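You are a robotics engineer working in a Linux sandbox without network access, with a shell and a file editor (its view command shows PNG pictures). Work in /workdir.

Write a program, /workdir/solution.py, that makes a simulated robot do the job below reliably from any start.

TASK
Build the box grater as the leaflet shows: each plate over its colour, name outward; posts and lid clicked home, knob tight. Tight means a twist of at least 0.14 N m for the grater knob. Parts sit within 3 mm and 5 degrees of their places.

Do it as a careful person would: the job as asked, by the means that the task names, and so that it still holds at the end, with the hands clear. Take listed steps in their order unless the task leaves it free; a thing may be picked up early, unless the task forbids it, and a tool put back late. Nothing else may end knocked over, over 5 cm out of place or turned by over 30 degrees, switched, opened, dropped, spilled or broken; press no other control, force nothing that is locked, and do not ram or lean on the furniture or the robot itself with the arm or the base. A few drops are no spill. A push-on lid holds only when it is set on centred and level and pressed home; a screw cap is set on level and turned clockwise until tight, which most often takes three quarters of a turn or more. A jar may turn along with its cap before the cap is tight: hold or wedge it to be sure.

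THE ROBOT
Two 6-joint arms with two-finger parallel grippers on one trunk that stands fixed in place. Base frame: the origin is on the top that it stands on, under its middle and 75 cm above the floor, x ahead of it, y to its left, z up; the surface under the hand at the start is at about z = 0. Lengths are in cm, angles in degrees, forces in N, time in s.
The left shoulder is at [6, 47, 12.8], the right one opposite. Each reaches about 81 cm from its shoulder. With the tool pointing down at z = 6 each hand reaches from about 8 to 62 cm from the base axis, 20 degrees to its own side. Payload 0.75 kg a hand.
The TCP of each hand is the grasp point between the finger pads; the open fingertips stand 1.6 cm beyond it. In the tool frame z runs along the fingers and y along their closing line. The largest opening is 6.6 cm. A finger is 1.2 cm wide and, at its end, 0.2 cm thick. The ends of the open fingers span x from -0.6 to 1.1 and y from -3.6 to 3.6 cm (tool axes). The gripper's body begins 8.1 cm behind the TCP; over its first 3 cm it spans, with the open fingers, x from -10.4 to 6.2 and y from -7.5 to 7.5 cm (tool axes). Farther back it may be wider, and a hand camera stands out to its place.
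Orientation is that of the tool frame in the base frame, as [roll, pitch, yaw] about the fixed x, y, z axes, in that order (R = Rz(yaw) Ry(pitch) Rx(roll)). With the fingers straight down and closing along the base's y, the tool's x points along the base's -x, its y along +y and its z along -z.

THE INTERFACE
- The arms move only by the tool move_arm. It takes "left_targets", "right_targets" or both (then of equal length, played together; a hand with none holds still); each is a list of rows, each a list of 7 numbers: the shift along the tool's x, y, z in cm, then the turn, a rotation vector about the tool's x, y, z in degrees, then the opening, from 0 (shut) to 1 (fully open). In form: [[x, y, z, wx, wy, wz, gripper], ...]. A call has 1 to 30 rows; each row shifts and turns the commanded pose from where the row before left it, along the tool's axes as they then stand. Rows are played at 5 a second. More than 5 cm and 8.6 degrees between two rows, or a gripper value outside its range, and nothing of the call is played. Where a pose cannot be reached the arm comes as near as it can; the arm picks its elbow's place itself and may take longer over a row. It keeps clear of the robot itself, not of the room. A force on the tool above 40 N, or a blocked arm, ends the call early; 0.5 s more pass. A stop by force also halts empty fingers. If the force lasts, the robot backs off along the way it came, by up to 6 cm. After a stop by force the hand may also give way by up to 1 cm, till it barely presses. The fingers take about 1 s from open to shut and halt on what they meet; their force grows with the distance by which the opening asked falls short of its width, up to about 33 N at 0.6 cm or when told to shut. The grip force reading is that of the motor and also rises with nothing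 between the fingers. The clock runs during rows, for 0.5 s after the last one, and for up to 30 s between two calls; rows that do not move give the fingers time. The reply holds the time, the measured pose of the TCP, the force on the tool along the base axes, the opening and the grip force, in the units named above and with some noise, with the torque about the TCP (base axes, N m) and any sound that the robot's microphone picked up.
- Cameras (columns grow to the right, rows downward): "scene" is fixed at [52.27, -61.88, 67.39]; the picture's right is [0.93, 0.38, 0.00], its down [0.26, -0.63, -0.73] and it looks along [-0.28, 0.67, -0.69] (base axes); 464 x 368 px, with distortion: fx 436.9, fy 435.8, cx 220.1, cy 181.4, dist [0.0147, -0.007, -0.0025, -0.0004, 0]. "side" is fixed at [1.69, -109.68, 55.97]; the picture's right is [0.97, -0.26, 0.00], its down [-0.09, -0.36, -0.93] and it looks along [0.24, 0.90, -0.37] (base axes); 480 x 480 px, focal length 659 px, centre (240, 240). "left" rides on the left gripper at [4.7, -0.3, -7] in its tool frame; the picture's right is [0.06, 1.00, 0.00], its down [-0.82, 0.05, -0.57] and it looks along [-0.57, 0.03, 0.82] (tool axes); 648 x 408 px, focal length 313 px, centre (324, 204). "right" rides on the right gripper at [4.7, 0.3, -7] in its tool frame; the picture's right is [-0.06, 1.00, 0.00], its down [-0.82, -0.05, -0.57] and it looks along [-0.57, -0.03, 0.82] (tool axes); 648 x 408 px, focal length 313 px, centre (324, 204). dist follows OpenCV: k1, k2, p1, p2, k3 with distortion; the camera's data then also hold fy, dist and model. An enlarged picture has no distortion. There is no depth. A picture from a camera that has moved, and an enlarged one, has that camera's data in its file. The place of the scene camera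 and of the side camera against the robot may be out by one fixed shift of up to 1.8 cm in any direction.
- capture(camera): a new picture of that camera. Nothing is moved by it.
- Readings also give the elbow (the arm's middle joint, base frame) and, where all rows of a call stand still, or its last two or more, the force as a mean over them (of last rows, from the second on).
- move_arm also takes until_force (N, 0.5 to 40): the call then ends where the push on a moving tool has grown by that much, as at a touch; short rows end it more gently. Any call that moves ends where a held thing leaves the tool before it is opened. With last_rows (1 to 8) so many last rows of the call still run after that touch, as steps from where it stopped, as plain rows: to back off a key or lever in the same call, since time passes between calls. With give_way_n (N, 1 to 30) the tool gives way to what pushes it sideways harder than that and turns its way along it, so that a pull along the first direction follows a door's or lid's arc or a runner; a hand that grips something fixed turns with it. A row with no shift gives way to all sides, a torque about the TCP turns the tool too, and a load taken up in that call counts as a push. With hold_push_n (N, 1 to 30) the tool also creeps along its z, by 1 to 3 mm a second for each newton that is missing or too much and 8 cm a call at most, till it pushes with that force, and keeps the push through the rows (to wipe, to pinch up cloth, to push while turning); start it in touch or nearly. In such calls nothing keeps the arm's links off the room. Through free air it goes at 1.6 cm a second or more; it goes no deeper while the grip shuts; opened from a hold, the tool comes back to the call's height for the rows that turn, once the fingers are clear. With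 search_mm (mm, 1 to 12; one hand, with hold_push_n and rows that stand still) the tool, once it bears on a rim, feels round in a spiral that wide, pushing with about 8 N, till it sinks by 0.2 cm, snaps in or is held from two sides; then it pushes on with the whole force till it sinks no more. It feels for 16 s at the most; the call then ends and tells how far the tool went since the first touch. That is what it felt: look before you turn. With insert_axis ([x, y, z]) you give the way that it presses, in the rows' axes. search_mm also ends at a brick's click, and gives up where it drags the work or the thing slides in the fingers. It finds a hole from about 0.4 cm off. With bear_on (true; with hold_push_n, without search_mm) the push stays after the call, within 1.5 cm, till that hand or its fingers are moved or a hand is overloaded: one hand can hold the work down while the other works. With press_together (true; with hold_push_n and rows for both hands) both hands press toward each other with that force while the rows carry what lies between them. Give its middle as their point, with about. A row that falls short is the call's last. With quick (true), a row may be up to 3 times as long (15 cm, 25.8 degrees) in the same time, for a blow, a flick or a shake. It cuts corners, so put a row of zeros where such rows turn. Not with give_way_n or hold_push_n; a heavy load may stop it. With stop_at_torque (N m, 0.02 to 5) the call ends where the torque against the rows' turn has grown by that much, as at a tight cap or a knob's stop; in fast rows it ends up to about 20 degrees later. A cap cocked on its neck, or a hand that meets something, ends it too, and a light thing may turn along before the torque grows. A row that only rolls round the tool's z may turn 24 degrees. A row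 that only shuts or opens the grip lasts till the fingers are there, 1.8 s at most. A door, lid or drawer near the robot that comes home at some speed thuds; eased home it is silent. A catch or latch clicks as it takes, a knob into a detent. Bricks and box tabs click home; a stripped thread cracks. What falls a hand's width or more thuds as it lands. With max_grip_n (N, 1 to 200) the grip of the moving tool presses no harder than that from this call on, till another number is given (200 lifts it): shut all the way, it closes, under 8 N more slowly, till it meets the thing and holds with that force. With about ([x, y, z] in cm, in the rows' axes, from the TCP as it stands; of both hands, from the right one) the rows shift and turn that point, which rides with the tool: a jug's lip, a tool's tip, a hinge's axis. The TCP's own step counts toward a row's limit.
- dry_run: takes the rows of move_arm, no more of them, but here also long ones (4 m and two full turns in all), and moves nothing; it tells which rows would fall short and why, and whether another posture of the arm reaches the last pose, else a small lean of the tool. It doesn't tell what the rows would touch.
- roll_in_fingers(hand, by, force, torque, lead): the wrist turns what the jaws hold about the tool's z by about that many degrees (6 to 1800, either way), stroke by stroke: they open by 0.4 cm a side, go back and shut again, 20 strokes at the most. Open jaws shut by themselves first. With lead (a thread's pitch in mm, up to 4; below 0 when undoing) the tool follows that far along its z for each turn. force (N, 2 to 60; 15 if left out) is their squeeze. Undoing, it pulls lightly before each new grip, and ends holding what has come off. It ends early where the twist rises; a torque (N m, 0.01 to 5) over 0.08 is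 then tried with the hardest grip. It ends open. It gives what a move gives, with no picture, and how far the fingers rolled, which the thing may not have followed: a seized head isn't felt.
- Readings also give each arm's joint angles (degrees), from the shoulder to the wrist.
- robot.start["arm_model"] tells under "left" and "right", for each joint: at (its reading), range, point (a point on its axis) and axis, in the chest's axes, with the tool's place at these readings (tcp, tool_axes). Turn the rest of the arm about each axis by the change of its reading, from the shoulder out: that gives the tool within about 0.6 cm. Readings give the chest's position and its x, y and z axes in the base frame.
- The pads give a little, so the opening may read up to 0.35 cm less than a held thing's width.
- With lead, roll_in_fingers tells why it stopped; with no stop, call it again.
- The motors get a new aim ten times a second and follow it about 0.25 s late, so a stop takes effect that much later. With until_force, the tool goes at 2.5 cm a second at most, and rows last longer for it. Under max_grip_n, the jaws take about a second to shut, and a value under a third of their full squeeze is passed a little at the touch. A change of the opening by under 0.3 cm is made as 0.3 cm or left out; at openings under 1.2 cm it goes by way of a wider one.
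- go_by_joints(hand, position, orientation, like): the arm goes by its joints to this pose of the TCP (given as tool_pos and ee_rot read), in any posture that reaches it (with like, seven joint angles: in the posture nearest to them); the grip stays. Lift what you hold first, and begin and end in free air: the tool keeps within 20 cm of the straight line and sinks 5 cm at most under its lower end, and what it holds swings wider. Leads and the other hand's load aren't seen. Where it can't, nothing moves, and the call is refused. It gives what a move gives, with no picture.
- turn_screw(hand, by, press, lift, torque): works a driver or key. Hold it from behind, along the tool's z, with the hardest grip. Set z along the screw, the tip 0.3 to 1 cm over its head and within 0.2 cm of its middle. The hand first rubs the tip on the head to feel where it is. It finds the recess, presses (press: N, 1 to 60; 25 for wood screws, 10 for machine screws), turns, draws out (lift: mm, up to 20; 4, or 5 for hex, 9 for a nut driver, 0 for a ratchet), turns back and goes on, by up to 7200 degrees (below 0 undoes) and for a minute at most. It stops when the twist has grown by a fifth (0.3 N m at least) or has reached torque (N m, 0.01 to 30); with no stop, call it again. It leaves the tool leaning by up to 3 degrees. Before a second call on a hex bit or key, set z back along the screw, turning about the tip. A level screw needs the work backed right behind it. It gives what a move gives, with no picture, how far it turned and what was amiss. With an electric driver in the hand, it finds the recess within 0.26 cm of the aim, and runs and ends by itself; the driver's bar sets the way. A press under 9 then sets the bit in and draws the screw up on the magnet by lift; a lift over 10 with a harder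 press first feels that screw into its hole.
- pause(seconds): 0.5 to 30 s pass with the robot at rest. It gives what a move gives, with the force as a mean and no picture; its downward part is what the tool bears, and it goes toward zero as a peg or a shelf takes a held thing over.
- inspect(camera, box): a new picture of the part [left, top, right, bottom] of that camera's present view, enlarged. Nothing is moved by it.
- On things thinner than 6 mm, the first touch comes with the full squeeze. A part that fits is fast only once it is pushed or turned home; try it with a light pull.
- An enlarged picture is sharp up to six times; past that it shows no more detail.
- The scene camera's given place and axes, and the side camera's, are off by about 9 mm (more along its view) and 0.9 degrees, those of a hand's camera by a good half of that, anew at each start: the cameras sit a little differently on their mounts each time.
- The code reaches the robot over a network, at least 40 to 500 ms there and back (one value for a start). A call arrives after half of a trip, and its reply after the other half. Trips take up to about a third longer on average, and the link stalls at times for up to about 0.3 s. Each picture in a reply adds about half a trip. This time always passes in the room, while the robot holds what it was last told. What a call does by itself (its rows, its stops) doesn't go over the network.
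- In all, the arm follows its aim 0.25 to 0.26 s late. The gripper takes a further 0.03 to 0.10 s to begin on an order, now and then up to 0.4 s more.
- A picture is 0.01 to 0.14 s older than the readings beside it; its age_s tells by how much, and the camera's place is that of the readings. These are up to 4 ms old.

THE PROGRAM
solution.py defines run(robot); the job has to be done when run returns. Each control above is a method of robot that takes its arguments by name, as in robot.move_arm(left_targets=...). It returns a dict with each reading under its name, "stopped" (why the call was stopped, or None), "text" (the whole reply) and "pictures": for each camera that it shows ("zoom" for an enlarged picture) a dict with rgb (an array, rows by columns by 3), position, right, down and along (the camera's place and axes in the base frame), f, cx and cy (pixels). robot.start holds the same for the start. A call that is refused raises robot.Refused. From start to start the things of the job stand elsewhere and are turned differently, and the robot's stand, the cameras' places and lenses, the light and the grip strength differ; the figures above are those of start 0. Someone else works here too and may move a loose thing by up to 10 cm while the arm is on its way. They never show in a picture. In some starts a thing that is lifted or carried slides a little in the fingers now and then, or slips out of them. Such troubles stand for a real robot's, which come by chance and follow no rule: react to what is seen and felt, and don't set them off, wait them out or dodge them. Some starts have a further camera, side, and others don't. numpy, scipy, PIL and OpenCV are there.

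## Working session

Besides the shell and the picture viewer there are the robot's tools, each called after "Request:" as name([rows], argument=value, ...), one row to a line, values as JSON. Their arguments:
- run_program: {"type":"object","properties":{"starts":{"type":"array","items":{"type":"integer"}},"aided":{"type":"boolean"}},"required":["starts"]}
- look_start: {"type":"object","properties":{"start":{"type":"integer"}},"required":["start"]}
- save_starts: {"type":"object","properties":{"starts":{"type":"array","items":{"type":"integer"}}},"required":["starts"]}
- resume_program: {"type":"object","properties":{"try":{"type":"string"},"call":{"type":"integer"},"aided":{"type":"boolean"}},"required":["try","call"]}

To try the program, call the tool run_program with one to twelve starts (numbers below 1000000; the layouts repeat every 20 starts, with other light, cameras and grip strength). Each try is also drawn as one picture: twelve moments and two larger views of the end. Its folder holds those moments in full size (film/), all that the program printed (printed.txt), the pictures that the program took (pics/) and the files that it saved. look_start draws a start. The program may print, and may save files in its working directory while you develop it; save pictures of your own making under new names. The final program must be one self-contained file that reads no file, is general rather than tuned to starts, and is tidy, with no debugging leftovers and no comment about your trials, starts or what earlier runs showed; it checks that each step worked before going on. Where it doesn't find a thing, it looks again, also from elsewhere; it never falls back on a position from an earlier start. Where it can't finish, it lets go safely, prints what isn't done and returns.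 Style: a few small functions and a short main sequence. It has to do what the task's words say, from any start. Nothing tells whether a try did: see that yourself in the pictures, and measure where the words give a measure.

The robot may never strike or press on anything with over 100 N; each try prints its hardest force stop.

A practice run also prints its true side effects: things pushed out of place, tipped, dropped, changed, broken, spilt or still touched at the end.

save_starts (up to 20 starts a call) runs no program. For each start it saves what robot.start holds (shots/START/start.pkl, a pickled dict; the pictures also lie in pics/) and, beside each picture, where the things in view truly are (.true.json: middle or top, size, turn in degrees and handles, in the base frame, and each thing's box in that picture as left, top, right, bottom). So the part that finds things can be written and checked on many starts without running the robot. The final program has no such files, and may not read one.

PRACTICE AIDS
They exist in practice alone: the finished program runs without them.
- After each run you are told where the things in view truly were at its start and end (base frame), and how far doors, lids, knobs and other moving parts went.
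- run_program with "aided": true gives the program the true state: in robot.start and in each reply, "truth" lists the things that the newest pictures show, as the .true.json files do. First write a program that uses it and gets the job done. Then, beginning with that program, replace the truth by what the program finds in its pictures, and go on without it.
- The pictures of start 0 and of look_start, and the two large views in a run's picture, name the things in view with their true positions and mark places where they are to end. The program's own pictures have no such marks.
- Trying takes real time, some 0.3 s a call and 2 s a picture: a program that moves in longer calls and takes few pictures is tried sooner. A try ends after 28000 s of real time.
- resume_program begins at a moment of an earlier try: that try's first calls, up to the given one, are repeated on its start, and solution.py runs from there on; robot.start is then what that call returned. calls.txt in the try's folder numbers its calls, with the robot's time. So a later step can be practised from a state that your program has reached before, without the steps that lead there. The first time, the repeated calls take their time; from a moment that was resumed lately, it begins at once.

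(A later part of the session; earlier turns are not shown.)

```bash
cd /workdir && md5sum solution.py && ls runs | tail -15 && ls runs/069_start346 && cat runs/069_start346/printed.txt
```

```text
d18efcd712a47da34686cfa8759dfd50  solution.py
067_start326
067_start332
068_start306
069_start333
069_start337
069_start339
069_start340
069_start342
069_start345
069_start346
069_start348
069_start349
069_start351
069_start354
069_start355
calls.txt
film
film.png
pics
printed.txt
solution.py
The grater is built.
```

View /workdir/runs/069_start346/film.png

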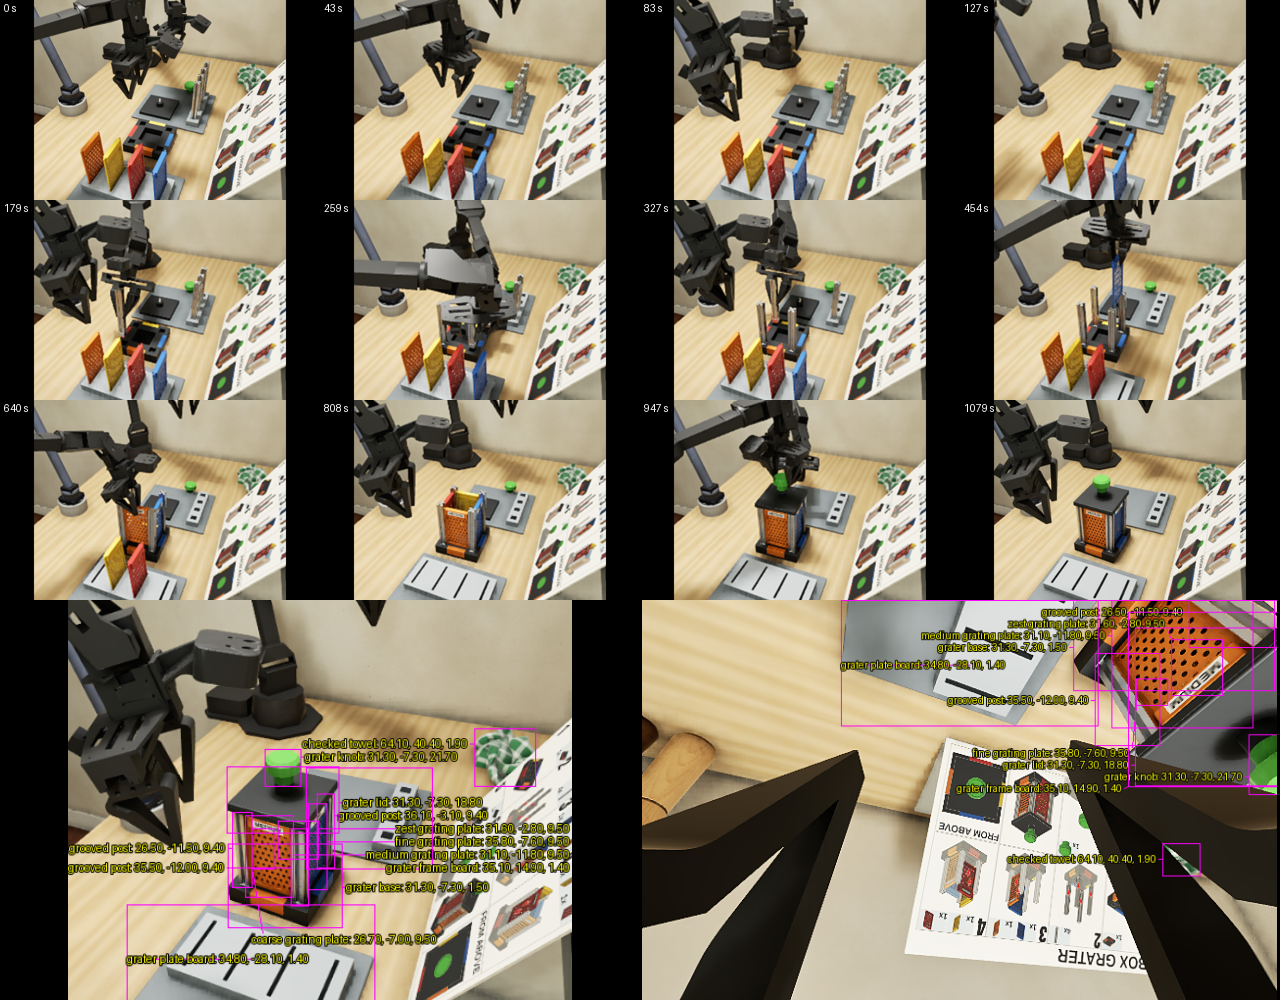

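```bash
cd /workdir && head -c 1500 runs/069_start346/calls.txt; echo; echo ...; grep -n -i -E "force|stop|block" runs/069_start346/calls.txt | cut -c1-220 | head -40
```

```text
1 0.8 s go_by_joints
2 3.8 s move_arm
3 4.7 s go_by_joints
4 7.4 s move_arm
5 7.5 s inspect
6 13.9 s move_arm
7 14.0 s inspect
8 19.3 s move_arm
9 19.4 s inspect
10 22.8 s move_arm
11 22.9 s inspect
12 28.4 s move_arm
13 28.5 s inspect
14 33.3 s move_arm
15 33.4 s inspect
16 37.4 s move_arm
17 37.5 s inspect
18 42.7 s move_arm
19 42.8 s inspect
20 46.8 s move_arm
21 51.0 s move_arm
22 51.0 s inspect
23 54.6 s move_arm
24 54.7 s inspect
25 58.4 s move_arm
26 58.4 s inspect
27 61.4 s move_arm
28 61.5 s inspect
29 65.0 s move_arm
30 65.1 s inspect
31 70.3 s move_arm
32 70.3 s inspect
33 76.5 s move_arm
34 76.5 s inspect
35 83.0 s move_arm
36 83.1 s inspect
37 87.3 s move_arm
38 87.3 s inspect
39 90.9 s move_arm
40 91.0 s inspect
41 93.9 s move_arm
42 96.3 s move_arm
43 96.4 s inspect
44 100.9 s move_arm
45 101.0 s inspect
46 106.3 s move_arm
47 106.4 s inspect
48 112.0 s move_arm
49 112.1 s inspect
50 118.6 s move_arm
51 118.7 s inspect
52 123.0 s move_arm
53 123.1 s inspect
54 127.0 s move_arm
55 127.1 s inspect
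56 131.3 s move_arm
57 131.3 s inspect
58 135.2 s move_arm
59 139.0 s move_arm
60 139.1 s capture
61 140.7 s move_arm
62 142.3 s move_arm
63 143.5 s move_arm
64 145.7 s move_arm
65 147.0 s move_arm
66 148.6 s move_arm
67 149.6 s move_arm
68 151.6 s move_arm
69 154.8 s move_arm
70 154.8 s inspect
71 159.8 s move_arm
72 160.8 s move_arm
73 165.2 s move_arm
74 165.3 s capture
75 167.0 s move_arm
76 168.6 s move_arm
77 169.7 s move_arm
78 171.9 s move_arm
79 178.6 s move_ar
...
```

```bash
cd /workdir && for s in 333 337 339 340 342 345 346 348 349 351 354 355; do echo -n "$s: "; wc -l < runs/069_start$s/calls.txt; cat runs/069_start$s/printed.txt; done; wc -l src/*.py
```

```text
333: 435
The grater is built.
337: 446
The grater is built.
339: 422
The grater is built.
340: 406
The grater is built.
342: 409
The grater is built.
345: 488
The grater is built.
346: 500
The grater is built.
348: 420
The grater is built.
349: 400
The grater is built.
351: 424
The grater is built.
354: 468
The grater is built.
355: 398
The grater is built.
  133 src/a_geometry.py
  159 src/b_parts.py
  197 src/c_vision.py
  308 src/d_arms.py
  200 src/e_find.py
  508 src/f_job.py
 1505 total
```

```bash
cd /workdir && cat src/f_job.py
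```

```text
# ---------------------------------------------------------------- handling

def comfort(cell, arm, part, held, way):
    """How comfortably a hand that holds the part so takes it along the way, and with which of its symmetries."""
    solids, gap = cell.obstacles(part), min(6.6, part.grasps[0].width + 1.5)
    paths = [[T @ turn @ inv(held) for T in way] for turn in part.turns]
    ease, k = max((cell.ease(arm, [back(path[0], 2), *path], gap, solids), k) for k, path in enumerate(paths))
    return ease, part.turns[k]


def best_grasp(cell, part, at, holds, way=None):
    """The ease, the arm and the grasp that take the part at a pose, and along the way if one is given."""
    solids, choices = cell.obstacles(part), []
    for arm, (rank, grasp) in product(cell.arms, enumerate(holds)):
        T = at @ grasp.T
        ease = cell.ease(arm, [T, back(T, 5), lift(T, 3)], min(6.6, grasp.width + 2), solids)
        if ease > 0 and way:
            ease = min(ease, comfort(cell, arm, part, inv(grasp.T), way)[0])
        choices.append((ease * (1 - .3 * rank / len(holds)) * .5 ** part.tried.count(id(grasp)), arm, grasp))
    return max(choices, key=first)


def take(cell, arm, part, grasp):
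    """Looks once more from close by, and closes the fingers on the part."""
    arm.grip(grasp.width + 2.4)
    cell.travel(arm, back(part.T @ grasp.T, 5))
    confirm(cell, part, arm.snap())
    arm.line(back(part.T @ grasp.T, 2))
    arm.settle(part.T @ grasp.T, within=.18)
    arm.grip(0)
    if abs(arm.gap - grasp.width) > min(.5, .7 * grasp.width):
        lose(part, f'the fingers missed the {part.name}')
    arm.part, arm.width, part.held, part.T = part, arm.gap, inv(grasp.T), None


def rise(cell, arm):
    """Lifts the held part straight up until it is clear of everything."""
    balls, solids = moved(arm.part.balls, arm.T @ arm.part.held), cell.obstacles()
    height = next((h for h in range(2, 20) if room(balls + [0, 0, h, 0], solids) > .5), 4)
    arm.line(lift(arm.T, height), .7)


def release(arm):
    part, arm.part = arm.part, None
    part.T = arm.T @ part.held
    arm.relax()
    arm.grip(arm.gap + 2.2)
    arm.line(back(arm.T, 5))


def set_down(cell, arm):
    """Lowers the held part onto the table where there is most room, and lets go."""
    balls, clearance = arm.balls(arm.q), cell.gauge(arm)
    low = pose([*-arm.T[:2, 3], -.3 - (balls[:, 2] - balls[:, 3]).min()]) @ arm.T
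    spots = [pose(spot) @ low for spot in lattice(range(16, 46, 3), range(-45, 46, 3), [0])]
    spots = [T for T in spots if min(arm.slack(arm.joints(lift(T, h))) for h in (0, 3)) > 0]
    T = max(spots, key=lambda T: clearance(arm.joints(lift(T, 3))), default=arm.T)
    cell.travel(arm, lift(T, 3))
    arm.line(T, .7)
    release(arm)


def held_fit(cell, arm, views, spread):
    """Fits the held part to the views; it may have slid or pivoted between the fingers."""
    def trial(pivot, sag, slid):
        T = lift(arm.T @ pose(turn=[0, pivot, 0]) @ part.held, -sag)
        cov = doubt(np.hypot(spread, slid), inv(part.held))
        if part.shape is POST:      # its roll hardly shows, but the flat fingers keep it square
            cov[5], cov[:, 5], cov[5, 5] = 0, 0, 1e-4
        seen = fit(part.shape, views, T, cov, cell.screens())
        return seen.count * (seen.share - .75) - 2 * np.any(slid) - abs(pivot) / 30 - sag / 3, seen

    part = arm.part
    trials = [trial(0, 0, 0)]
    if trials[0][1].share < .97:
        slips = [(pivot, 0) for pivot in (0, -15, 15, -30, 30)] + [(0, sag) for sag in (1.3, 2.6)]
        trials += [trial(*slip, [1, 0, 1, 1, 6, 1]) for slip in slips]
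    seen = max(trials, key=first)[1]
    if seen.share < .55:
        raise Trouble(f'the {part.name} is not seen well')
    part.held = inv(arm.T) @ seen.T


def measure(cell, arm):
    held_fit(cell, arm, [arm.snap()], [.25, .08, .25, .5, 2, .5])


def meeting(cell, giver, part, way):
    """Where the part can pass to the other hand: the giver's pose there, and the taker's grasp."""
    def elbow_room(grasp):
        near, far = (apart(load, moved(hand_balls(grasp.width + 2.4), back(grasp.T, d))) for d in (0, 5))
        return min(near + 1, 2 * far - 1.8) * .5 ** part.tried.count(id(grasp))

    taker, solids, best = giver.mate, cell.obstacles(), (0, None, None)
    load = moved(hand_balls(giver.gap), inv(part.held))
    holds = [(min(elbow_room(g), comfort(cell, taker, part, inv(g.T), way)[0]), g) for g in part.grasps]
    holds = holds if max(holds, key=first)[0] > 0 else [(elbow_room(g), g) for g in part.spares]
    points = lattice([30, 38], [-6, 6], [30])
    for point, azimuth, tilt, roll in product(points, (-30, 0, 30), (30, 60, 90), range(0, 360, 45)):
        T = hand(point, azimuth - 90 * giver.sign, tilt) @ spin(roll)
        given = cell.ease(giver, [T], giver.gap, solids)
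        for ease, grasp in holds:
            if min(given, ease) > best[0]:
                G = T @ part.held @ grasp.T
                ease = min(given, ease, cell.ease(taker, [G, back(G, 5)], 6.6, solids))
                best = (ease, T, grasp) if ease > best[0] else best
    return best[1:]


def hand_over(cell, giver, part, way):
    T, grasp = meeting(cell, giver, part, way)
    if grasp is None:
        raise Trouble(f'the {part.name} cannot be passed on')
    part.tried.append(id(grasp))
    cell.travel(giver, T)
    measure(cell, giver)
    part.T, giver.part = giver.T @ part.held, None
    try:
        take(cell, giver.mate, part, grasp)
    except Trouble:
        giver.part, part.T = part, None
        raise
    giver.grip(giver.gap + 2.2)
    giver.line(back(giver.T, 6))
    cell.park(giver)


def best_poke(cell, arms, points, tilts, shun=()):
    """The ease, the arm and the pose of the handiest way to set shut fingers on one of the points."""
    solids = cell.obstacles() + list(shun)
    poses = [(arm, hand(point, azimuth, tilt) @ pose(-FINGERTIP))
             for tilt, arm, point, azimuth in product(tilts, arms, points, range(0, 360, 20))]
    return max(((cell.ease(arm, [lift(T, 1), lift(T, 3)], .1, solids), arm, T) for arm, T in poses), key=first)


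def hover(cell, arm, T):
    """Brings shut fingers just over a pose."""
    cell.park(arm.mate)
    arm.grip(0)
    cell.travel(arm, lift(T, 3))
    arm.settle(lift(T, 1.2), within=.2)


def shove(cell, part):
    """Pushes a part that no hand can take toward where one can, with the fingertips set beside it."""
    middle, balls, solids = apply(part.T, part.middle), moved(part.balls, part.T), cell.obstacles(part)
    floor, choices = apply(part.T, part.shape.edges)[..., 2].min(), []
    for way in (apply(spin(a), [1, 0, 0]) for a in range(0, 360, 30)):
        behind = next(p for p in middle - np.outer(np.arange(1, 12, .4), way)
                      if room(np.array([[*p, 1.4]]), placed(part.shape.bulk, part.T)) > 0)
        ease, arm, T = best_poke(cell, cell.arms, [[*behind[:2], floor]], (0, 20, -20, 40, -40))
        if ease > 0 and all(room(moved(balls, pose(k * way)), solids) > room(balls, solids) - .8 for k in (2, 4, 6)):
            gain = best_grasp(cell, part, pose(6 * way) @ part.T, part.grasps + part.spares)[0]
            choices.append((gain - norm(middle + 6 * way - TABLE.mean(0)) / 30, arm, T, way))
    if choices:
        _, arm, T, way = max(choices, key=first)
        hover(cell, arm, T)
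        part.last, part.T = pose(6 * way) @ part.T, None
        arm.guide([(T, 2 * DOWN, 3), (pose(7.5 * way) @ T, 2 * DOWN + 2 * way, 15)], FINGERTIP)
        arm.line(lift(pose(-way) @ arm.T, 4))
        raise Trouble(f'the {part.name} has been pushed into the open')
    lose(part, f'no hand can take the {part.name}')


def choose(cell, part, way):
    """An arm and a grasp that can take the part along the way, else any that can lift it."""
    for holds, path in (part.grasps, way), (part.spares + part.grasps, None):
        ease, arm, grasp = best_grasp(cell, part, part.T, holds, path)
        if ease > 0:
            part.tried.append(id(grasp))
            return arm, grasp
    if cell.leaflet.T is None and find_leaflet(cell):
        return choose(cell, part, way)
    shove(cell, part)


def fetch(cell, part, way):
    """Gets the part into a hand that can take it along the way, and returns that arm."""
    if part.T is not None:
        arm, grasp = choose(cell, part, way)
        cell.park(arm.mate)
        take(cell, arm, part, grasp)
        part.tried.clear()
        rise(cell, arm)
    for _ in range(3):
        arm = next(arm for arm in cell.arms if arm.part is part)
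        if abs(arm.width - part.grasps[0].width) < .5 and comfort(cell, arm, part, part.held, way)[0] > -.3:
            return arm
        hand_over(cell, arm, part, way)
    raise Trouble(f'no hand can put the {part.name} in')


def watch(cell, arm, points, azimuth, tilt, distance):
    """A view of points on the grater, and the grater's pose in it."""
    view = cell.look(arm, points, azimuth, tilt, distance, cell.grater)
    load = placed(arm.mate.part.shape.solids, arm.mate.T @ arm.mate.part.held) if arm.mate.part else []
    seen = fit(cell.grater.shape, [view], cell.grater.T, doubt([.3, .3, .1, .3, .3, 1.5]), load)
    if seen.share < .55:
        lose(cell.grater, 'the base is not where it was')
    return view, seen.T


def align(cell, arm, mouth, site):
    """The other hand's camera measures where the grater stands and how the held part hangs over it."""
    grater = cell.grater
    sights = [watch(cell, arm.mate, apply(grater.T @ mouth, site.points), azimuth, site.tilt, site.distance)
              for azimuth in {'left': (60, 130), 'right': (300, 215)}[arm.mate.side]]
    grater.T = flat(sights[0][1])
    for view, T in sights:
        view.C = grater.T @ inv(T) @ view.C
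    held_fit(cell, arm, [view for view, _ in sights], [.3, .18, .3, .7, 2.5, .7])
    cell.park(arm.mate)


# ---------------------------------------------------------------- joining

def sunk(arm, mouth):
    return mouth[2, 3] - (arm.T @ arm.part.held)[2, 3]


def push(arm, steps):
    """Guides the held part through poses, each with a force and a count of rows."""
    arm.guide([(T @ inv(arm.part.held), force, rows) for T, force, rows in steps], arm.part.held[:3, 3])


def tap(arm, mouth, depth, need):
    """Lowers the held part level into its mouth, lightly, so that it stays on the rim if it is off."""
    for _ in range(3):
        arm.settle(lift(mouth, .3) @ inv(arm.part.held), arm.part.held[:3, 3], (.08, .08, .27))
        push(arm, [(lift(mouth, -.1), ZERO, 1), (lift(mouth, -depth), ZERO, 1)])
        if sunk(arm, mouth) > need:
            return
        need = max(need, sunk(arm, mouth) + .12)
        arm.line(lift(mouth, .6) @ inv(arm.part.held))
    raise Trouble(f'the {arm.part.name} does not go in')


def press(arm, T, tip):
    """Presses down at the tip, harder step by step, until the click is heard."""
    with suppress(Trouble):
        for force in (10, 16, 21, 25, 29):
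            if 'snap' not in arm.sounds:
                arm.guide([(T, force * DOWN, 3)], tip)


def enter_post(cell, arm, mouth):
    """Dips the leaning post's low corner into the socket, draws it to that side and rights it."""
    def leaning(corner, gap, z, angle):
        at = mouth @ pose(corner * (.95 - gap) + [0, 0, z], np.cross(corner, DOWN) * angle)
        return at @ pose(-.9 * corner) @ inv(held)

    held, solids = arm.part.held, cell.obstacles()
    corner = max(lattice([-1, 1], [-1, 1], [0]),
                 key=lambda c: cell.ease(arm, [leaning(c, 0, z, 12) for z in (-.8, 1)], 1.8, solids))
    tip, side = apply(held, .9 * corner), mouth[:3, :3] @ corner
    arm.settle(leaning(corner, .3, .35, 11), tip, (.15, .15, .3))
    arm.guide([(leaning(corner, .3, -.3, 11), 1.5 * DOWN, 4),
               (leaning(corner, -.08, -.45, 11), .7 * side + DOWN, 5),
               (leaning(corner, 0, -.7, 3), .3 * side + 1.5 * DOWN, 5),
               (leaning(corner, .05, -1.2, 0), 3 * DOWN, 4)], tip)
    if sunk(arm, mouth) < .7:
        raise Trouble('the post does not go in')
    press(arm, lift(mouth, -1.7) @ inv(held), held[:3, 3])


def enter_plate(cell, arm, mouth):
    tap(arm, mouth, .8, .5)
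    for depth, force, rows in (2.5, 0, 4), (7, 0, 6), (13, 0, 8), (14.6, 2, 4):
        push(arm, [(lift(mouth, -depth), force * DOWN, rows)])
        if sunk(arm, mouth) < depth - .8:
            raise Trouble('the plate sticks')


def enter_lid(cell, arm, mouth):
    tap(arm, mouth, .8, .35)
    press(arm, lift(mouth, -.9) @ inv(arm.part.held), arm.part.held[:3, 3])


def enter_knob(cell, arm, mouth):
    tap(arm, mouth, .7, .22)
    push(arm, [(lift(mouth, -.8), 4 * DOWN, 2)])


def press_on(cell, top):
    _, arm, T = best_poke(cell, cell.arms, apply(cell.grater.T, [top]), (0, 20))
    hover(cell, arm, T)
    cell.sounds.discard('snap')
    press(arm, T, FINGERTIP)
    arm.line(lift(T, 4))


def click_home(cell, part, top):
    """Where the part slid in the fingers before it clicked, presses on its top."""
    if 'snap' not in cell.sounds:
        press_on(cell, top)
    if 'snap' not in cell.sounds:
        raise Trouble(f'the {part.name} does not click')


def twist_knob(cell, arm, knob):
    """One stroke on the knob; whether it came tight."""
    arm.roll(-168, 23)
    confirm(cell, knob, arm.snap(), [.3, .3, .1, .3, .3, .01])
    arm.settle(arm.tool(np.r_[arm.joints(hand(knob.T[:3, 3] + [0, 0, 3], 180, 0))[:5], -168]))
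    arm.grip(0)
    if abs(arm.gap - 4.7) > .4:
        lose(knob, 'the fingers missed the knob')
    arm.guide([(arm.T, 6 * DOWN, 2)])
    twists = []
    try:
        arm.roll(168, 12, stop_at_torque=.25)
    except Trouble:
        arm.guide([(arm.T, 6 * DOWN, 2)])
        while len(twists) < 8 and arm.aim[5] < 168 and sum(twist > .5 for twist in twists) < 2:
            arm.roll(arm.aim[5] + 3, 3)
            twists.append(arm.twist)
    arm.relax()
    arm.grip(6.6)
    return sum(twist > .5 for twist in twists) > 1


def tighten(cell, knob, top):
    """The left hand holds the lid down, clear of the right one, which screws the knob on."""
    arm, spots = cell.right, [apply(cell.grater.T @ spin(a), [4.5, 0, 17.95]) for a in SQUARE]
    sweep = placed([drum(4, 22.5, 31), drum(7, 27, 31), drum(12, 31, 60)], cell.grater.T)
    _, holder, T = best_poke(cell, [cell.left], spots, (70, -70, 62, -62), sweep)
    hover(cell, holder, T)
    holder.guide([(T, 4 * DOWN, 3), (T, 16 * DOWN, 4)], FINGERTIP)
    arm.jaw = 1.0
    cell.travel(arm, hand(knob.T[:3, 3] + [0, 0, 7], 235, 0))
    tight = any(twist_knob(cell, arm, knob) for _ in range(10))
    arm.line(lift(arm.T, 4))
    holder.line(lift(back(T, 2), 2))
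    confirm(cell, knob, arm.snap(), [.3, .3, .1, .3, .3, .01])
    if not tight or knob.T[2, 3] + 3.8 > top[2] + .35:
        raise Trouble('the knob does not come tight')


# How a part goes in and is made fast, how deep its seat lies under its mouth, and how the other hand looks at that.
Site = namedtuple('Site', 'enter fasten depth points tilt distance')
POST_SITE = Site(enter_post, click_home, 1.6, np.vstack([lattice([-1, 1], [-1, 1], [-1, 3]), [0, 0, 18]]), 25, 23)
PLATE_SITE = Site(enter_plate, None, 14.4, lattice([-1, 1], [-5, 5], [-2, 6]), 45, 22)
LID_SITE = Site(enter_lid, click_home, .75, lattice([-6, 6], [-6, 6], [-5, 3]), 30, 25)
KNOB_SITE = Site(enter_knob, tighten, 1.15, lattice([-4, 4], [-4, 4], [-3, 4]), 45, 18)


def press_again(cell):
    """Where a catch was heard to pop open, presses on all that stands out on top of the grater."""
    for top in cell.tops if 'pop' in cell.sounds else ():
        press_on(cell, top)
    cell.sounds.discard('pop')


def seated(part, T):
    """Whether the part is at that pose, or seems to have sunk below it."""
    off = apply(part.T, part.middle) - apply(T, part.middle)
    return norm(off[:2]) < 1.5 and off[2] < 1.5 and part.T[2, 2] > .98


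def astray(arm, T):
    """How far the held part is from a pose; five degrees count as a centimetre."""
    return norm(unpose(inv(T) @ arm.T @ arm.part.held) / [1, 1, 1, 5, 5, 5])


def way_in(T, site):
    return [lift(T, h) for h in (0, site.depth / 2, site.depth + 1.4)]


def carry(cell, arm, T):
    """Carries the held part to a pose; at the end of the arm's reach it stops a little short."""
    inward = np.r_[arm.shoulder[:2] - T[:2, 3], 0] / 50
    goals = [pose(k * inward) @ T @ inv(arm.part.held) for k in range(4)]
    cell.park(arm.mate)
    cell.travel(arm, max(goals, key=lambda P: min(3, arm.slack(arm.joints(P)))))


def insert(cell, part, seat, site):
    grater, way = cell.grater, way_in(cell.grater.T @ seat, site)
    arm = fetch(cell, part, way)
    mouth = lift(seat, site.depth) @ comfort(cell, arm, part, part.held, way)[1]
    if astray(arm, grater.T @ mouth) > 4:
        carry(cell, arm, lift(grater.T @ mouth, 3))
    measure(cell, arm)
    arm.line(lift(grater.T @ mouth, 1) @ inv(part.held))
    align(cell, arm, mouth, site)
    if astray(arm, lift(grater.T @ mouth, 1)) > 1.3:
        raise Trouble(f'the {part.name} is not over its place')
    cell.sounds.discard('snap')
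    site.enter(cell, arm, grater.T @ mouth)
    release(arm)
    confirm(cell, part, arm.snap())


def install(cell, part, seat, site):
    """Puts the part into its seat on the grater, sees that it is there, and makes it fast."""
    if part.T is None and all(arm.part is not part for arm in cell.arms):
        home = cell.grater.T @ seat
        part.last = home if norm(part.last[:2, 3] - home[:2, 3]) < 1.5 else part.last
        find_again(cell, part)
    if part.T is None or not seated(part, cell.grater.T @ seat):
        insert(cell, part, seat, site)
    if not seated(part, cell.grater.T @ seat):
        raise Trouble(f'the {part.name} is not in its place')
    top = apply(seat, [0, 0, part.shape.edges[..., 2].max()])
    if site.fasten:
        site.fasten(cell, part, top)
        cell.tops = [other for other in cell.tops if other[2] > top[2] - 1] + [top]
    cell.parts.remove(part)
    cell.grater.shape = cell.grater.shape.plus(part.shape, seat)


# ---------------------------------------------------------------- the job

TRIES = 10
POST_SEATS = [pose([x, y, 1.4]) for y, x in product((-4.5, 4.5), repeat=2)]
PLATE_SEATS = {colour: spin(90 * SIDES.index(colour)) @ pose([4.5, 0, 3])
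               for colour in ('blue', 'orange', 'yellow', 'red')}


def handiness(arm, B):
    """How well, in degrees of the joints, the arm reaches the plates' grooves and the knob on a base that stands so."""
    holds = [grasp.T for grasp in new_plate('red').grasps]
    tasks = [[[back(B @ seat @ T, 2), *way_in(B @ seat @ T, PLATE_SITE)] for T in holds]
             for seat in PLATE_SEATS.values()]
    tasks.append([[hand(B[:3, 3] + [0, 0, z], 235, 0) for z in (22.5, 28)]])
    return min(max(min(arm.slack(arm.joints(T)) for T in way) for way in ways) for ways in tasks)


def place_base(cell, home):
    """Slides and turns the base a little from its first place, if the arm could not reach all its sides there."""
    base, arm, solids = cell.grater, cell.right, cell.obstacles(cell.grater)
    if handiness(arm, home) > 4:
        return
    places = [(pose([x, y, 0]) @ home @ spin(a), np.hypot(x, y) + a / 8)
              for x, y, a in product(range(-3, 4), np.arange(0, -3.1, -.5), range(0, 22, 7)) if np.hypot(x, y) < 4]
    goal = max((p for p in places if not p[1] or room(moved(base.balls, p[0]), cell.boards) > -.6),
               key=lambda p: min(8, handiness(arm, p[0])) - .3 * p[1])[0]
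    way = base.T, lift(base.T, 5), goal
    grasp = max(base.grasps, key=lambda g: cell.ease(arm, [B @ g.T for B in way], 6, solids))
    cell.park(arm.mate)
    take(cell, arm, base, grasp)
    arm.line(lift(goal, .1) @ inv(base.held), .5)
    arm.settle(goal @ inv(base.held), base.held[:3, 3], .3)
    release(arm)
    base.last, base.T = flat(base.T), None
    find_base_again(cell)
    if handiness(arm, base.T) < -3:
        raise Trouble('the base is not within reach')


def clear_hands(cell):
    """After trouble: notes what has been lost and gets the hands into the open."""
    for arm in cell.arms:
        if arm.slipped:
            arm.part.last, arm.part = flat(arm.T @ arm.part.held), None
        if arm.part is cell.grater:
            release(arm)
        elif arm.part:
            rise(cell, arm)
        elif cell.gauge(arm)(arm.q) < 1 or arm.jaw == 0:
            arm.grip(max(arm.gap + 2, 4))
            arm.line(back(arm.T, 5))


def recover(cell):
    clear_hands(cell)
    if cell.grater.T is None and cell.boards:
        find_base_again(cell)


def attempt(cell, step, *args):
    """Does a step, going on from wherever a trouble left it."""
    for k in range(TRIES):
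        try:
            if k:
                recover(cell)
            return step(cell, *args)
        except (Trouble, cell.left.robot.Refused) as trouble:
            reason = trouble
    raise Trouble(reason)


def build(cell):
    attempt(cell, find_base)
    posts, plates, lid, knob = attempt(cell, survey)
    attempt(cell, place_base, cell.grater.T)
    steps = ([(post, seat, POST_SITE) for post, seat in zip(posts, POST_SEATS)]
             + [(plates[colour], seat, PLATE_SITE) for colour, seat in PLATE_SEATS.items()]
             + [(lid, pose([0, 0, 16.65]), LID_SITE), (knob, pose([0, 0, 19.8]), KNOB_SITE)])
    for step in steps:
        attempt(cell, install, *step)
        attempt(cell, press_again)


def run(robot):
    cell = Cell(robot)
    try:
        build(cell)
        print('The grater is built.')
    except Trouble as trouble:
        print(f'Stopped: {trouble}. Not done:', ', '.join(part.name for part in cell.parts[1:]) or 'everything')
        with suppress(Trouble, robot.Refused):
            clear_hands(cell)
    for arm in cell.arms:
        with suppress(Trouble, robot.Refused):
            if arm.part:
                set_down(cell, arm)
            cell.park(arm)
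```

```bash
cd /workdir && cat src/d_arms.py; ls runs/069_start346/pics | wc -l; ls runs/069_start346/pics | head -8; cat dev/build.py
```

```text
# ---------------------------------------------------------------- the arms

LIMITS = np.array([[-20, 76], [-45, 69], [22, 148], [-174, 174], [8, 125], [-174, 174]])
STIFFNESS = np.array([1.3, 4.28, 4.06, 1.09, 1.6, .44])     # of the joints, N m a degree
DRAG = np.array([.3, .19, .18, .08, .07, .31])              # the lead, in degrees, that overcomes their friction
FINGERTIP = np.array([0, 0, 1.6])
FINGER = [(.3, .8, .9), (.7, -1, 1.2), (1.2, -3.5, 1.8), (1.4, -6.2, 2.2)]
PALM = [(x, y, -10.3, 2.8) for x in (3.6, -.5) for y in (-5, 0, 5)] + [
    (-4.5, 0, -10.5, 3.2), (-7.8, 0, -11, 3.4), (4.7, 0, -7.5, 1.3), (0, 0, -15, 4.5), (0, 0, -20, 4.5)]


def hand_balls(gap):
    return np.array([(0, side * (gap / 2 + y), z, r) for side in (-1, 1) for y, z, r in FINGER] + PALM)


def hand_solids(gap):
    sections = (1.6, -.7, .8, .3), (-3, -1.5, 1.8, 1.8), (-6.5, -2, 2.6, 3.4)
    fingers = [hull([(x, side * (gap / 2 + .2 + y), z) for z, *xs, thick in sections for x in xs for y in (0, thick)])
               for side in (-1, 1)]
    return fingers + [block(3.3, 7.5, -14, -8.3, .7), block(4.5, 3, -14, -8.1, -6), block(4, 4, -24, -12)]


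def camera_pose(picture):
    T = pose(picture['position'])
    T[:3, :3] = Rotation.from_matrix(np.column_stack([picture[k] for k in ('right', 'down', 'along')])).as_matrix()
    return T


def bounded(aims):
    return np.clip(aims, -174.7, LIMITS[:, 1] + .7)


class Arm:
    """One arm. Its joints are soft, so the motors are aimed beyond them to bear weight, friction and pushes."""

    def __init__(self, robot, side, sounds):
        self.robot, self.side, self.sign, self.sounds = robot, side, 1 if side == 'right' else -1, sounds
        self.shoulder = np.array([6, -47 * self.sign, 12.8])
        self.zero, self.bias, self.push = np.zeros(6), np.zeros(6), ZERO
        self.jaw, self.part, self.width, self.mate, self.aim = 1.0, None, 0, None, None
        self.take(robot.start)
        self.mount = self.given_mount = inv(self.T) @ camera_pose(robot.start['pictures'][side])

    def links(self, q):
        """The poses of the elbow, the wrist and the tool."""
        elbow = spin(self.sign * q[0], self.shoulder) @ pose(turn=[0, q[1], 0]) @ pose([5.95, 0, 30], [0, q[2], 0])
        wrist = elbow @ spin(self.sign * q[3], [0, 0, 30]) @ pose(turn=[0, q[4], 0])
        return elbow, wrist, wrist @ spin(self.sign * q[5], [0, 0, 19.98])

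    def tool(self, q):
        return self.links(q)[2]

    def joints(self, T):
        """The joint angles for a pose of the tool, or None."""
        x, y, z = T[:3, 3] - 19.98 * T[:3, 2] - self.shoulder
        upper, crook = np.hypot(5.95, 30), np.arctan2(5.95, 30)
        cosine = (x * x + y * y + z * z - upper ** 2 - 900) / (60 * upper)
        if abs(cosine) > 1:
            return None
        bend = np.arccos(cosine)
        rise = np.arctan2(np.hypot(x, y), z) - np.arctan2(30 * np.sin(bend), upper + 30 * cosine)
        q = np.degrees([np.arctan2(y, x), rise - crook, bend + crook])
        M = (rot([0, 0, q[0]]) @ rot([0, q[1] + q[2], 0])).T @ T[:3, :3]
        wrist = np.arctan2([M[1, 2], np.hypot(M[0, 2], M[1, 2]), M[2, 1]], [M[0, 2], M[2, 2], -M[2, 0]])
        return np.concatenate([q, np.degrees(wrist)]) * [self.sign, 1, 1, self.sign, 1, self.sign]

    def slack(self, q):
        """How far, in degrees, the motors keep from where the arm stops being useful."""
        if q is None:
            return -99
        aim = q - self.zero + self.bias
        return (np.minimum(aim - LIMITS[:, 0], LIMITS[:, 1] - aim) * [2, 1, 1, 1, 1, 1]).min()

    def sag(self, q, force=ZERO, tip=ZERO):
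        """How far the motors' aims must lie beyond the joints to bear the arm and push with the tip."""
        def energy(q):
            elbow, wrist, T = self.links(q)
            return 4.87 * elbow[2, 3] + 8.03 * wrist[2, 3] + 52.2 * T[2, 2] - 6.3 * T[2, 0] + apply(T, tip) @ force
        return np.array([energy(q + d) - energy(q - d) for d in .05 * np.eye(6)]) * 5.73 / STIFFNESS

    def take(self, reply):
        T = pose(reply[self.side + '_tool_pos'])
        T[:3, :3] = Rotation.from_euler('xyz', reply[self.side + '_ee_rot'], degrees=True).as_matrix()
        q = self.joints(T)
        self.read = np.delete(reply[self.side + '_joint angles'], 2) if q is None else q
        self.gap, self.twist = reply[self.side + '_opening'], reply[self.side + '_torque'][2]
        self.sounds.update(re.findall('snap|pop', ' '.join(re.findall('^heard.*', reply['text'], re.M))))

    @property
    def q(self):
        return self.read + self.zero

    @property
    def T(self):
        return self.tool(self.q)

    @property
    def slipped(self):
        return self.part and self.gap < .6 * self.width

    def balls(self, q, gap=None):
        """Balls that cover the hand, the arm and the load; with a gap, those of the empty hand so far open."""
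        elbow, wrist, T = self.links(q)
        crook = apply(elbow @ pose(turn=[0, -q[2], 0]), [-5.95, 0, 0])
        arm = np.r_[np.linspace(wrist[:3, 3], elbow[:3, 3], 6), np.linspace(crook, self.shoulder, 6)[:3]]
        load = [moved(self.part.balls, T @ self.part.held)] if self.part and not gap else []
        return np.vstack([moved(hand_balls(gap or max(self.gap, 6.6 * self.jaw)), T), np.c_[arm, [4] * 9], *load])

    def sync(self):
        """Gives the motors an aim that is known: the one that keeps the arm where it is."""
        aim = bounded(self.read + self.sag(self.read) + self.bias)
        T = self.tool(aim)
        self.take(self.robot.go_by_joints(hand=self.side, position=T[:3, 3].tolist(), orientation=Rotation.from_matrix(
            T[:3, :3]).as_euler('xyz', degrees=True).tolist()))
        self.aim, self.push = aim, ZERO

    def play(self, rows, **how):
        for k in range(0, len(rows), 30):
            targets = [[*map(float, row), self.jaw] for row in rows[k:k + 30]]
            reply = self.robot.move_arm(**{self.side + '_targets': targets}, **how)
            self.take(reply)
            if reply['stopped'] or 'out of reach' in reply['text']:
                self.aim = None
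                raise Trouble(reply['stopped'] or 'the arm fell short')
            if self.slipped:
                self.aim = None
                raise Trouble(f'the {self.part.name} has slipped out')

    def follow(self, path, forces=None, tip=ZERO):
        """Goes through joint angles, a row each. With forces it ends pushing, else at rest."""
        if any(q is None for q in path):
            raise Trouble('out of reach')
        if self.aim is None:
            self.sync()
        at, aims, rows = self.q, [self.aim], []
        for k, q in enumerate(path):
            way = np.sign(q - at) * (abs(q - at) > .04)
            at, sag = np.where(way, q, at), self.sag(q, ZERO if forces is None else forces[k], tip)
            calm = q - self.zero + self.bias + sag
            aims.append(calm + way * (DRAG + .46 * abs(sag)))
        aims = bounded(aims + [aims[-1]] * 2 + [calm] * (forces is None))
        poses = [self.tool(q) for q in aims]
        for A, B in zip(poses, poses[1:]):
            step = unpose(inv(A) @ B)
            steps = [A, *between(A, B, int(max(norm(step[:3]) / 4.8, norm(step[3:]) / 8.4)) + 1)]
            rows += [unpose(inv(P) @ Q) for P, Q in zip(steps, steps[1:])]
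        self.play(rows)
        self.aim, self.push = aims[-1], ZERO if forces is None else forces[-1]
        if forces is None:
            self.bias = self.bias + .25 * np.clip(path[-1] - self.q, -.5, .5) * abs(way)

    def line(self, T, pace=1.5):
        """Goes straight toward a pose, as far as the arm reaches."""
        step, least = unpose(inv(self.T) @ T), min(-3, self.slack(self.q) - 1)
        path = map(self.joints, between(self.T, T, int(max(norm(step[:3]), norm(step[3:]) / 3) / pace) + 1))
        self.follow(list(takewhile(lambda q: self.slack(q) > least, path)) or [self.q])

    def settle(self, T, tip=ZERO, within=(.12, .12, .12)):
        """Goes to a pose and corrects until the tip is there."""
        if self.slack(self.joints(T)) < -3:
            raise Trouble('out of reach')
        for _ in range(8):
            self.line(T)
            if norm((apply(T, tip) - apply(self.T, tip)) / within) < 1:
                break

    def guide(self, steps, tip=ZERO):
        """Moves in contact. Each step is a pose, the force with which the tip pushes there, and a count of rows."""
        path, forces, at = [], [self.push], self.T
        for T, force, n in steps:
            path += [self.joints(P @ pose(-tip)) for P in between(at @ pose(tip), T @ pose(tip), n)]
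            forces += list(np.linspace(forces[-1], force, n + 1)[1:])
            at = T
        self.follow(path, forces[1:], tip)

    def relax(self):
        self.guide([(self.T, ZERO, 3)])

    def roll(self, angle, pace, **how):
        """Turns the last joint alone to an angle, so many degrees a row."""
        turn = angle - self.aim[5]
        rows = int(abs(turn) / pace) + 1
        self.play([[0, 0, 0, 0, 0, self.sign * turn / rows]] * rows, **how)
        self.aim[5] = angle

    def grip(self, gap):
        self.jaw = min(1.0, gap / 6.6)
        self.play([np.zeros(6)])

    def snap(self, points=None, margin=15):
        """A picture of the hand's camera, enlarged around the points if some are given."""
        if points is None:
            picture = self.robot.capture(camera=self.side)['pictures'][self.side]
        else:
            x, middle = apply(inv(self.T @ self.mount), points), np.array([324, 204])
            u = x[:, :2] / np.maximum(x[:, 2:], 1) * 313 + middle
            half = middle * np.clip(max((np.ptp(u, axis=0) / 2 + margin) / middle), 1 / 6, 1)
            centre = np.clip((u.min(0) + u.max(0)) / 2, half, 2 * middle - half)
            box = [int(v) for v in (*(centre - half), *(centre + half))]
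            picture = self.robot.inspect(camera=self.side, box=box)['pictures']['zoom']
        q = self.joints(camera_pose(picture) @ inv(self.given_mount))
        self.read = self.read if q is None else q
        hands = [s for arm in (self, self.mate) for s in placed(hand_solids(arm.gap), arm.T)]
        return View(picture, self.T @ self.mount, hands)


class Cell:
    """Both arms, what is known to stand around them, and the ways between."""

    def __init__(self, robot):
        self.sounds = set()
        self.arms = self.left, self.right = Arm(robot, 'left', self.sounds), Arm(robot, 'right', self.sounds)
        self.left.mate, self.right.mate = self.right, self.left
        self.room = [block(200, 200, -50, 0), block(5, 5, 0, 100, -1), block(200, 20, 0, 200, 0, 78.5)]
        self.room += [s for arm in self.arms for s in placed([drum(10, -13, -10), drum(6, -10, 2)], pose(arm.shoulder))]
        self.fixtures = [block(22, 45, 0, 17, 36, -5), block(20, 60, 0, 27, 70)]     # unseen yet
        self.grater, self.leaflet, self.boards, self.tops = new_base(), new_leaflet(), [], []
        self.parts = [self.grater]

    def obstacles(self, but=None):
        standing = [p for p in self.parts if p.T is not None and p is not but]
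        return self.room + self.fixtures + [s for p in standing for s in placed(p.shape.bulk, p.T)]

    def screens(self, but=None):
        standing = [p for p in self.parts if p.T is not None and p is not but]
        return self.boards + [s for p in standing for s in placed(p.shape.solids, p.T)]

    def gauge(self, arm):
        """A function that tells how clear of everything the arm is at given joint angles."""
        solids, mate = self.obstacles(), arm.mate.balls(arm.mate.q)

        def clearance(q):
            balls = arm.balls(q)
            return min(room(balls, solids), apart(balls, mate) - 1)
        return clearance

    def route(self, arm, T):
        """Joint angles, close together, along a free way to the pose."""
        start, goal, clearance, rng = arm.q, arm.joints(T), self.gauge(arm), np.random.default_rng(1)
        if arm.slack(goal) < 0 or clearance(goal) < -.3:
            raise Trouble('no room for the hand')
        ends = [(q, clearance(q) - .3) for q in (start, goal)]

        def leg(a, b):
            return list(np.linspace(a, b, int((abs(a - b) * [1, 1, .8, .5, .5, .3]).max() / 1.5) + 2)[1:])

        def free(path, need):
            return all(clearance(q) >= min(need, *(c + need * abs(q - end).max() / 15 for end, c in ends))
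                       for q in rng.permutation(path))

        def detour(q, need, k):
            P = arm.tool(q)
            for _ in range(20):
                shift = rng.normal(0, min(k / 3, 5), 3) + [0, 0, rng.uniform(0, min(3 + 2 * k, 18))]
                via = arm.joints(pose(shift) @ P @ pose([0, 0, -rng.uniform(0, min(k, 12))], rng.normal(0, k / 2, 3)))
                if arm.slack(via) > 0 and free(leg(q, via), need):
                    return via
            return q

        for need in (2, 1, .4):
            outs, ins = [start], [goal]
            for k in range(1, 25):
                for a, b in [(a, ins[-1]) for a in outs] + [(outs[-1], b) for b in ins[:-1]]:
                    if free(leg(a, b), need):
                        return [start] + leg(start, a) + leg(a, b) + leg(b, goal)
                outs.append(detour(start, need, k))
                ins.append(detour(goal, need, k))
        raise Trouble('no free way')

    def travel(self, arm, T):
        path = np.array(self.route(arm, T))
        poses = [arm.tool(q) for q in path]
        steps = np.array([unpose(inv(A) @ B) for A, B in zip(poses, poses[1:])])
        way = np.r_[0, np.cumsum(np.maximum(norm(steps[:, :3], axis=1), norm(steps[:, 3:], axis=1) / 2.2) + 1e-6)]
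        rows = np.arange(1, int(way[-1] / 2.8) + 3)
        done = np.cumsum(np.minimum(3, np.minimum(rows, rows[::-1])))
        arm.follow(np.column_stack([np.interp(done / done[-1] * way[-1], way, angles) for angles in path.T]))

    def park(self, arm):
        T = hand([33, -31 * arm.sign, 31], 180 + 25 * arm.sign, 15)
        if norm(arm.T[:3, 3] - T[:3, 3]) > 2:
            self.travel(arm, T)

    def look(self, arm, points, azimuth, tilt, distance, at=None, margin=15):
        """Moves a camera as near as can be to that view of the points, and takes the picture."""
        arm.jaw, places = 1.0, []
        clearance, screens = self.gauge(arm), self.obstacles(at)[1:] + placed(hand_solids(arm.mate.gap), arm.mate.T)
        options = lattice(range(-90, 91, 10), range(-40, 21, 10), (-4, 0, 3, 6, 10))
        for cost, (swing, lean, farther) in sorted(zip((abs(options) / [15, 12, 4]).sum(1), options.tolist())):
            if len(places) > 3 and cost > min(places)[0] + 1:
                break
            sight = apply(arm.mount, [0, -min(6.5, .3 * (distance + farther)), .96 * (distance + farther)])
            T = hand(points.mean(0), azimuth + swing, tilt + lean) @ pose(-sight)
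            if arm.slack(arm.joints(T)) > 3 and clearance(arm.joints(T)) > 2:
                places.append((cost + 12 * hidden(points, (T @ arm.mount)[:3, 3], screens, .1).mean(), len(places), T))
        if not places:
            raise Trouble('no place to look from')
        self.travel(arm, min(places)[2])
        return arm.snap(points, margin)

    def ease(self, arm, poses, gap, solids):
        """How comfortably, up to 2, the hand takes these poses among the solids; not at all below 0."""
        path = [arm.joints(T) for T in poses]
        reach = min(2, min(map(arm.slack, path)) / 10)
        space = min(2, *(room(arm.balls(q, gap), solids) + .3 for q in path)) if reach > -.5 else -5
        return 2 * reach * space / (reach + space) if min(reach, space) > 0 else min(reach, space)


206
000_left.json
000_left.png
000_right.json
000_right.png
000_scene.json
000_scene.png
000_side.json
000_side.png
"build.py [hooks] [extra files] [run:step] [tries=N]"
import glob,sys,os,re
text=''.join(open(f).read() for f in sorted(glob.glob('/workdir/src/*.py')))
open('/workdir/dev/main.py','w').write(text)
for f in sys.argv[1:]:
    if ':' in f:
        run,step=f.split(':'); run=os.path.basename(glob.glob(f'/workdir/runs/{run}')[0]); text+=f'_RESUME = ({run!r}, {step})\n'
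        print(run,[l for l in open(f'/workdir/runs/{run}/log.txt') if f'STEP {step} ' in l])
    elif '=' in f: text,n=re.subn(r'^TRIES = \d+','TRIES = '+f.split('=')[1],text,flags=re.M); assert n==1
    else: text+=open('/workdir/dev/'+f+'.py').read()
open('/workdir/solution.py','w').write(text); compile(text,'solution.py','exec'); print(text.count('\n'),'lines')
```

```bash
cd /workdir && for s in 333 337 339 340 342 345 346 348 349 351 354 355; do echo -n "$s: "; grep go_by_joints runs/069_start$s/calls.txt | awk '{printf "%s(%ss) ", $1, $2}'; echo -n " end "; tail -1 runs/069_start$s/calls.txt; done; ls runs/069_start346/pics/*.png | xargs -n1 basename | tr '\n' ' '; echo; cat runs/069_start346/pics/$(ls runs/069_start346/pics | grep json | sed -n 40p); ls runs/069_start346/film
```

```text
333: 1(0.8s) 3(4.6s) 424(875.9s)  end 435 897.0 s move_arm
337: 1(0.8s) 3(4.6s) 434(913.2s)  end 446 934.7 s move_arm
339: 1(0.8s) 3(4.7s) 169(364.9s) 411(858.5s)  end 422 880.2 s move_arm
340: 1(1.3s) 3(6.0s) 395(851.8s)  end 406 873.9 s move_arm
342: 1(0.8s) 3(4.5s) 398(847.3s)  end 409 868.1 s move_arm
345: 1(1.0s) 3(5.7s) 290(721.2s) 316(777.0s) 476(1157.5s)  end 488 1183.9 s move_arm
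346: 1(0.8s) 3(4.7s) 239(503.4s) 246(514.2s) 258(531.5s) 489(1057.8s)  end 500 1078.6 s move_arm
348: 1(0.9s) 3(5.8s) 409(933.2s)  end 420 956.0 s move_arm
349: 1(0.8s) 3(5.1s) 389(806.6s)  end 400 827.0 s move_arm
351: 1(0.8s) 3(5.2s) 103(227.4s) 413(845.9s)  end 424 866.8 s move_arm
354: 1(0.8s) 3(5.1s) 457(929.4s)  end 468 950.2 s move_arm
355: 1(0.9s) 3(5.2s) 388(890.1s)  end 398 911.2 s move_arm
000_left.png 000_right.png 000_scene.png 000_side.png 006_zoom.png 009_zoom.png 012_zoom.png 014_zoom.png 017_zoom.png 019_zoom.png 022_zoom.png 025_zoom.png 029_zoom.png 031_zoom.png 034_zoom.png 036_zoom.png 039_zoom.png 042_zoom.png 045_zoom.png 048_zoom.png 050_zoom.png 053_zoom.png 057_zoom.png 059_zoom.png 062_zoom.png 065_zoom.png 068_zoom.png 070_zoom.png 073_zoom.png 075_zoom.png 079_right.png 091_zoom.png 096_left.png 105_left.png 108_zoom.png 111_zoom.png 122_left.png 126_left.png 134_left.png 137_zoom.png 139_zoom.png 145_left.png 149_zoom.png 151_zoom.png 164_left.png 179_left.png 185_left.png 189_zoom.png 191_zoom.png 202_left.png 206_left.png 212_left.png 215_zoom.png 218_zoom.png 229_left.png 233_right.png 241_right.png 244_zoom.png 246_zoom.png 265_right.png 268_zoom.png 305_zoom.png 307_zoom.png 309_zoom.png 312_zoom.png 315_right.png 324_right.png 327_zoom.png 329_zoom.png 348_right.png 352_right.png 354_zoom.png 356_zoom.png 359_zoom.png 361_zoom.png 364_right.png 370_right.png 374_zoom.png 376_zoom.png 387_right.png 390_right.png 397_right.png 400_zoom.png 402_zoom.png 416_right.png 421_left.png 432_left.png 435_zoom.png 437_zoom.png 448_left.png 451_left.png 458_left.png 461_zoom.png 464_zoom.png 474_left.png 482_right.png 492_right.png 500_right.png 510_right.png 521_right.png 530_right.png 538_right.png 553_right.png 
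{"position": [43.67, -26.14, 22.56], "right": [-0.9016, -0.4224, 0.0931], "down": [-0.133, 0.4756, 0.8696], "along": [-0.4117, 0.7716, -0.4849], "f": 405.7, "cx": 324.0, "cy": 205.9, "age_s": 0.032}00_0s.png
01_43s.png
02_83s.png
03_127s.png
04_179s.png
05_259s.png
06_327s.png
07_454s.png
08_640s.png
09_808s.png
10_947s.png
11_1079s.png
```

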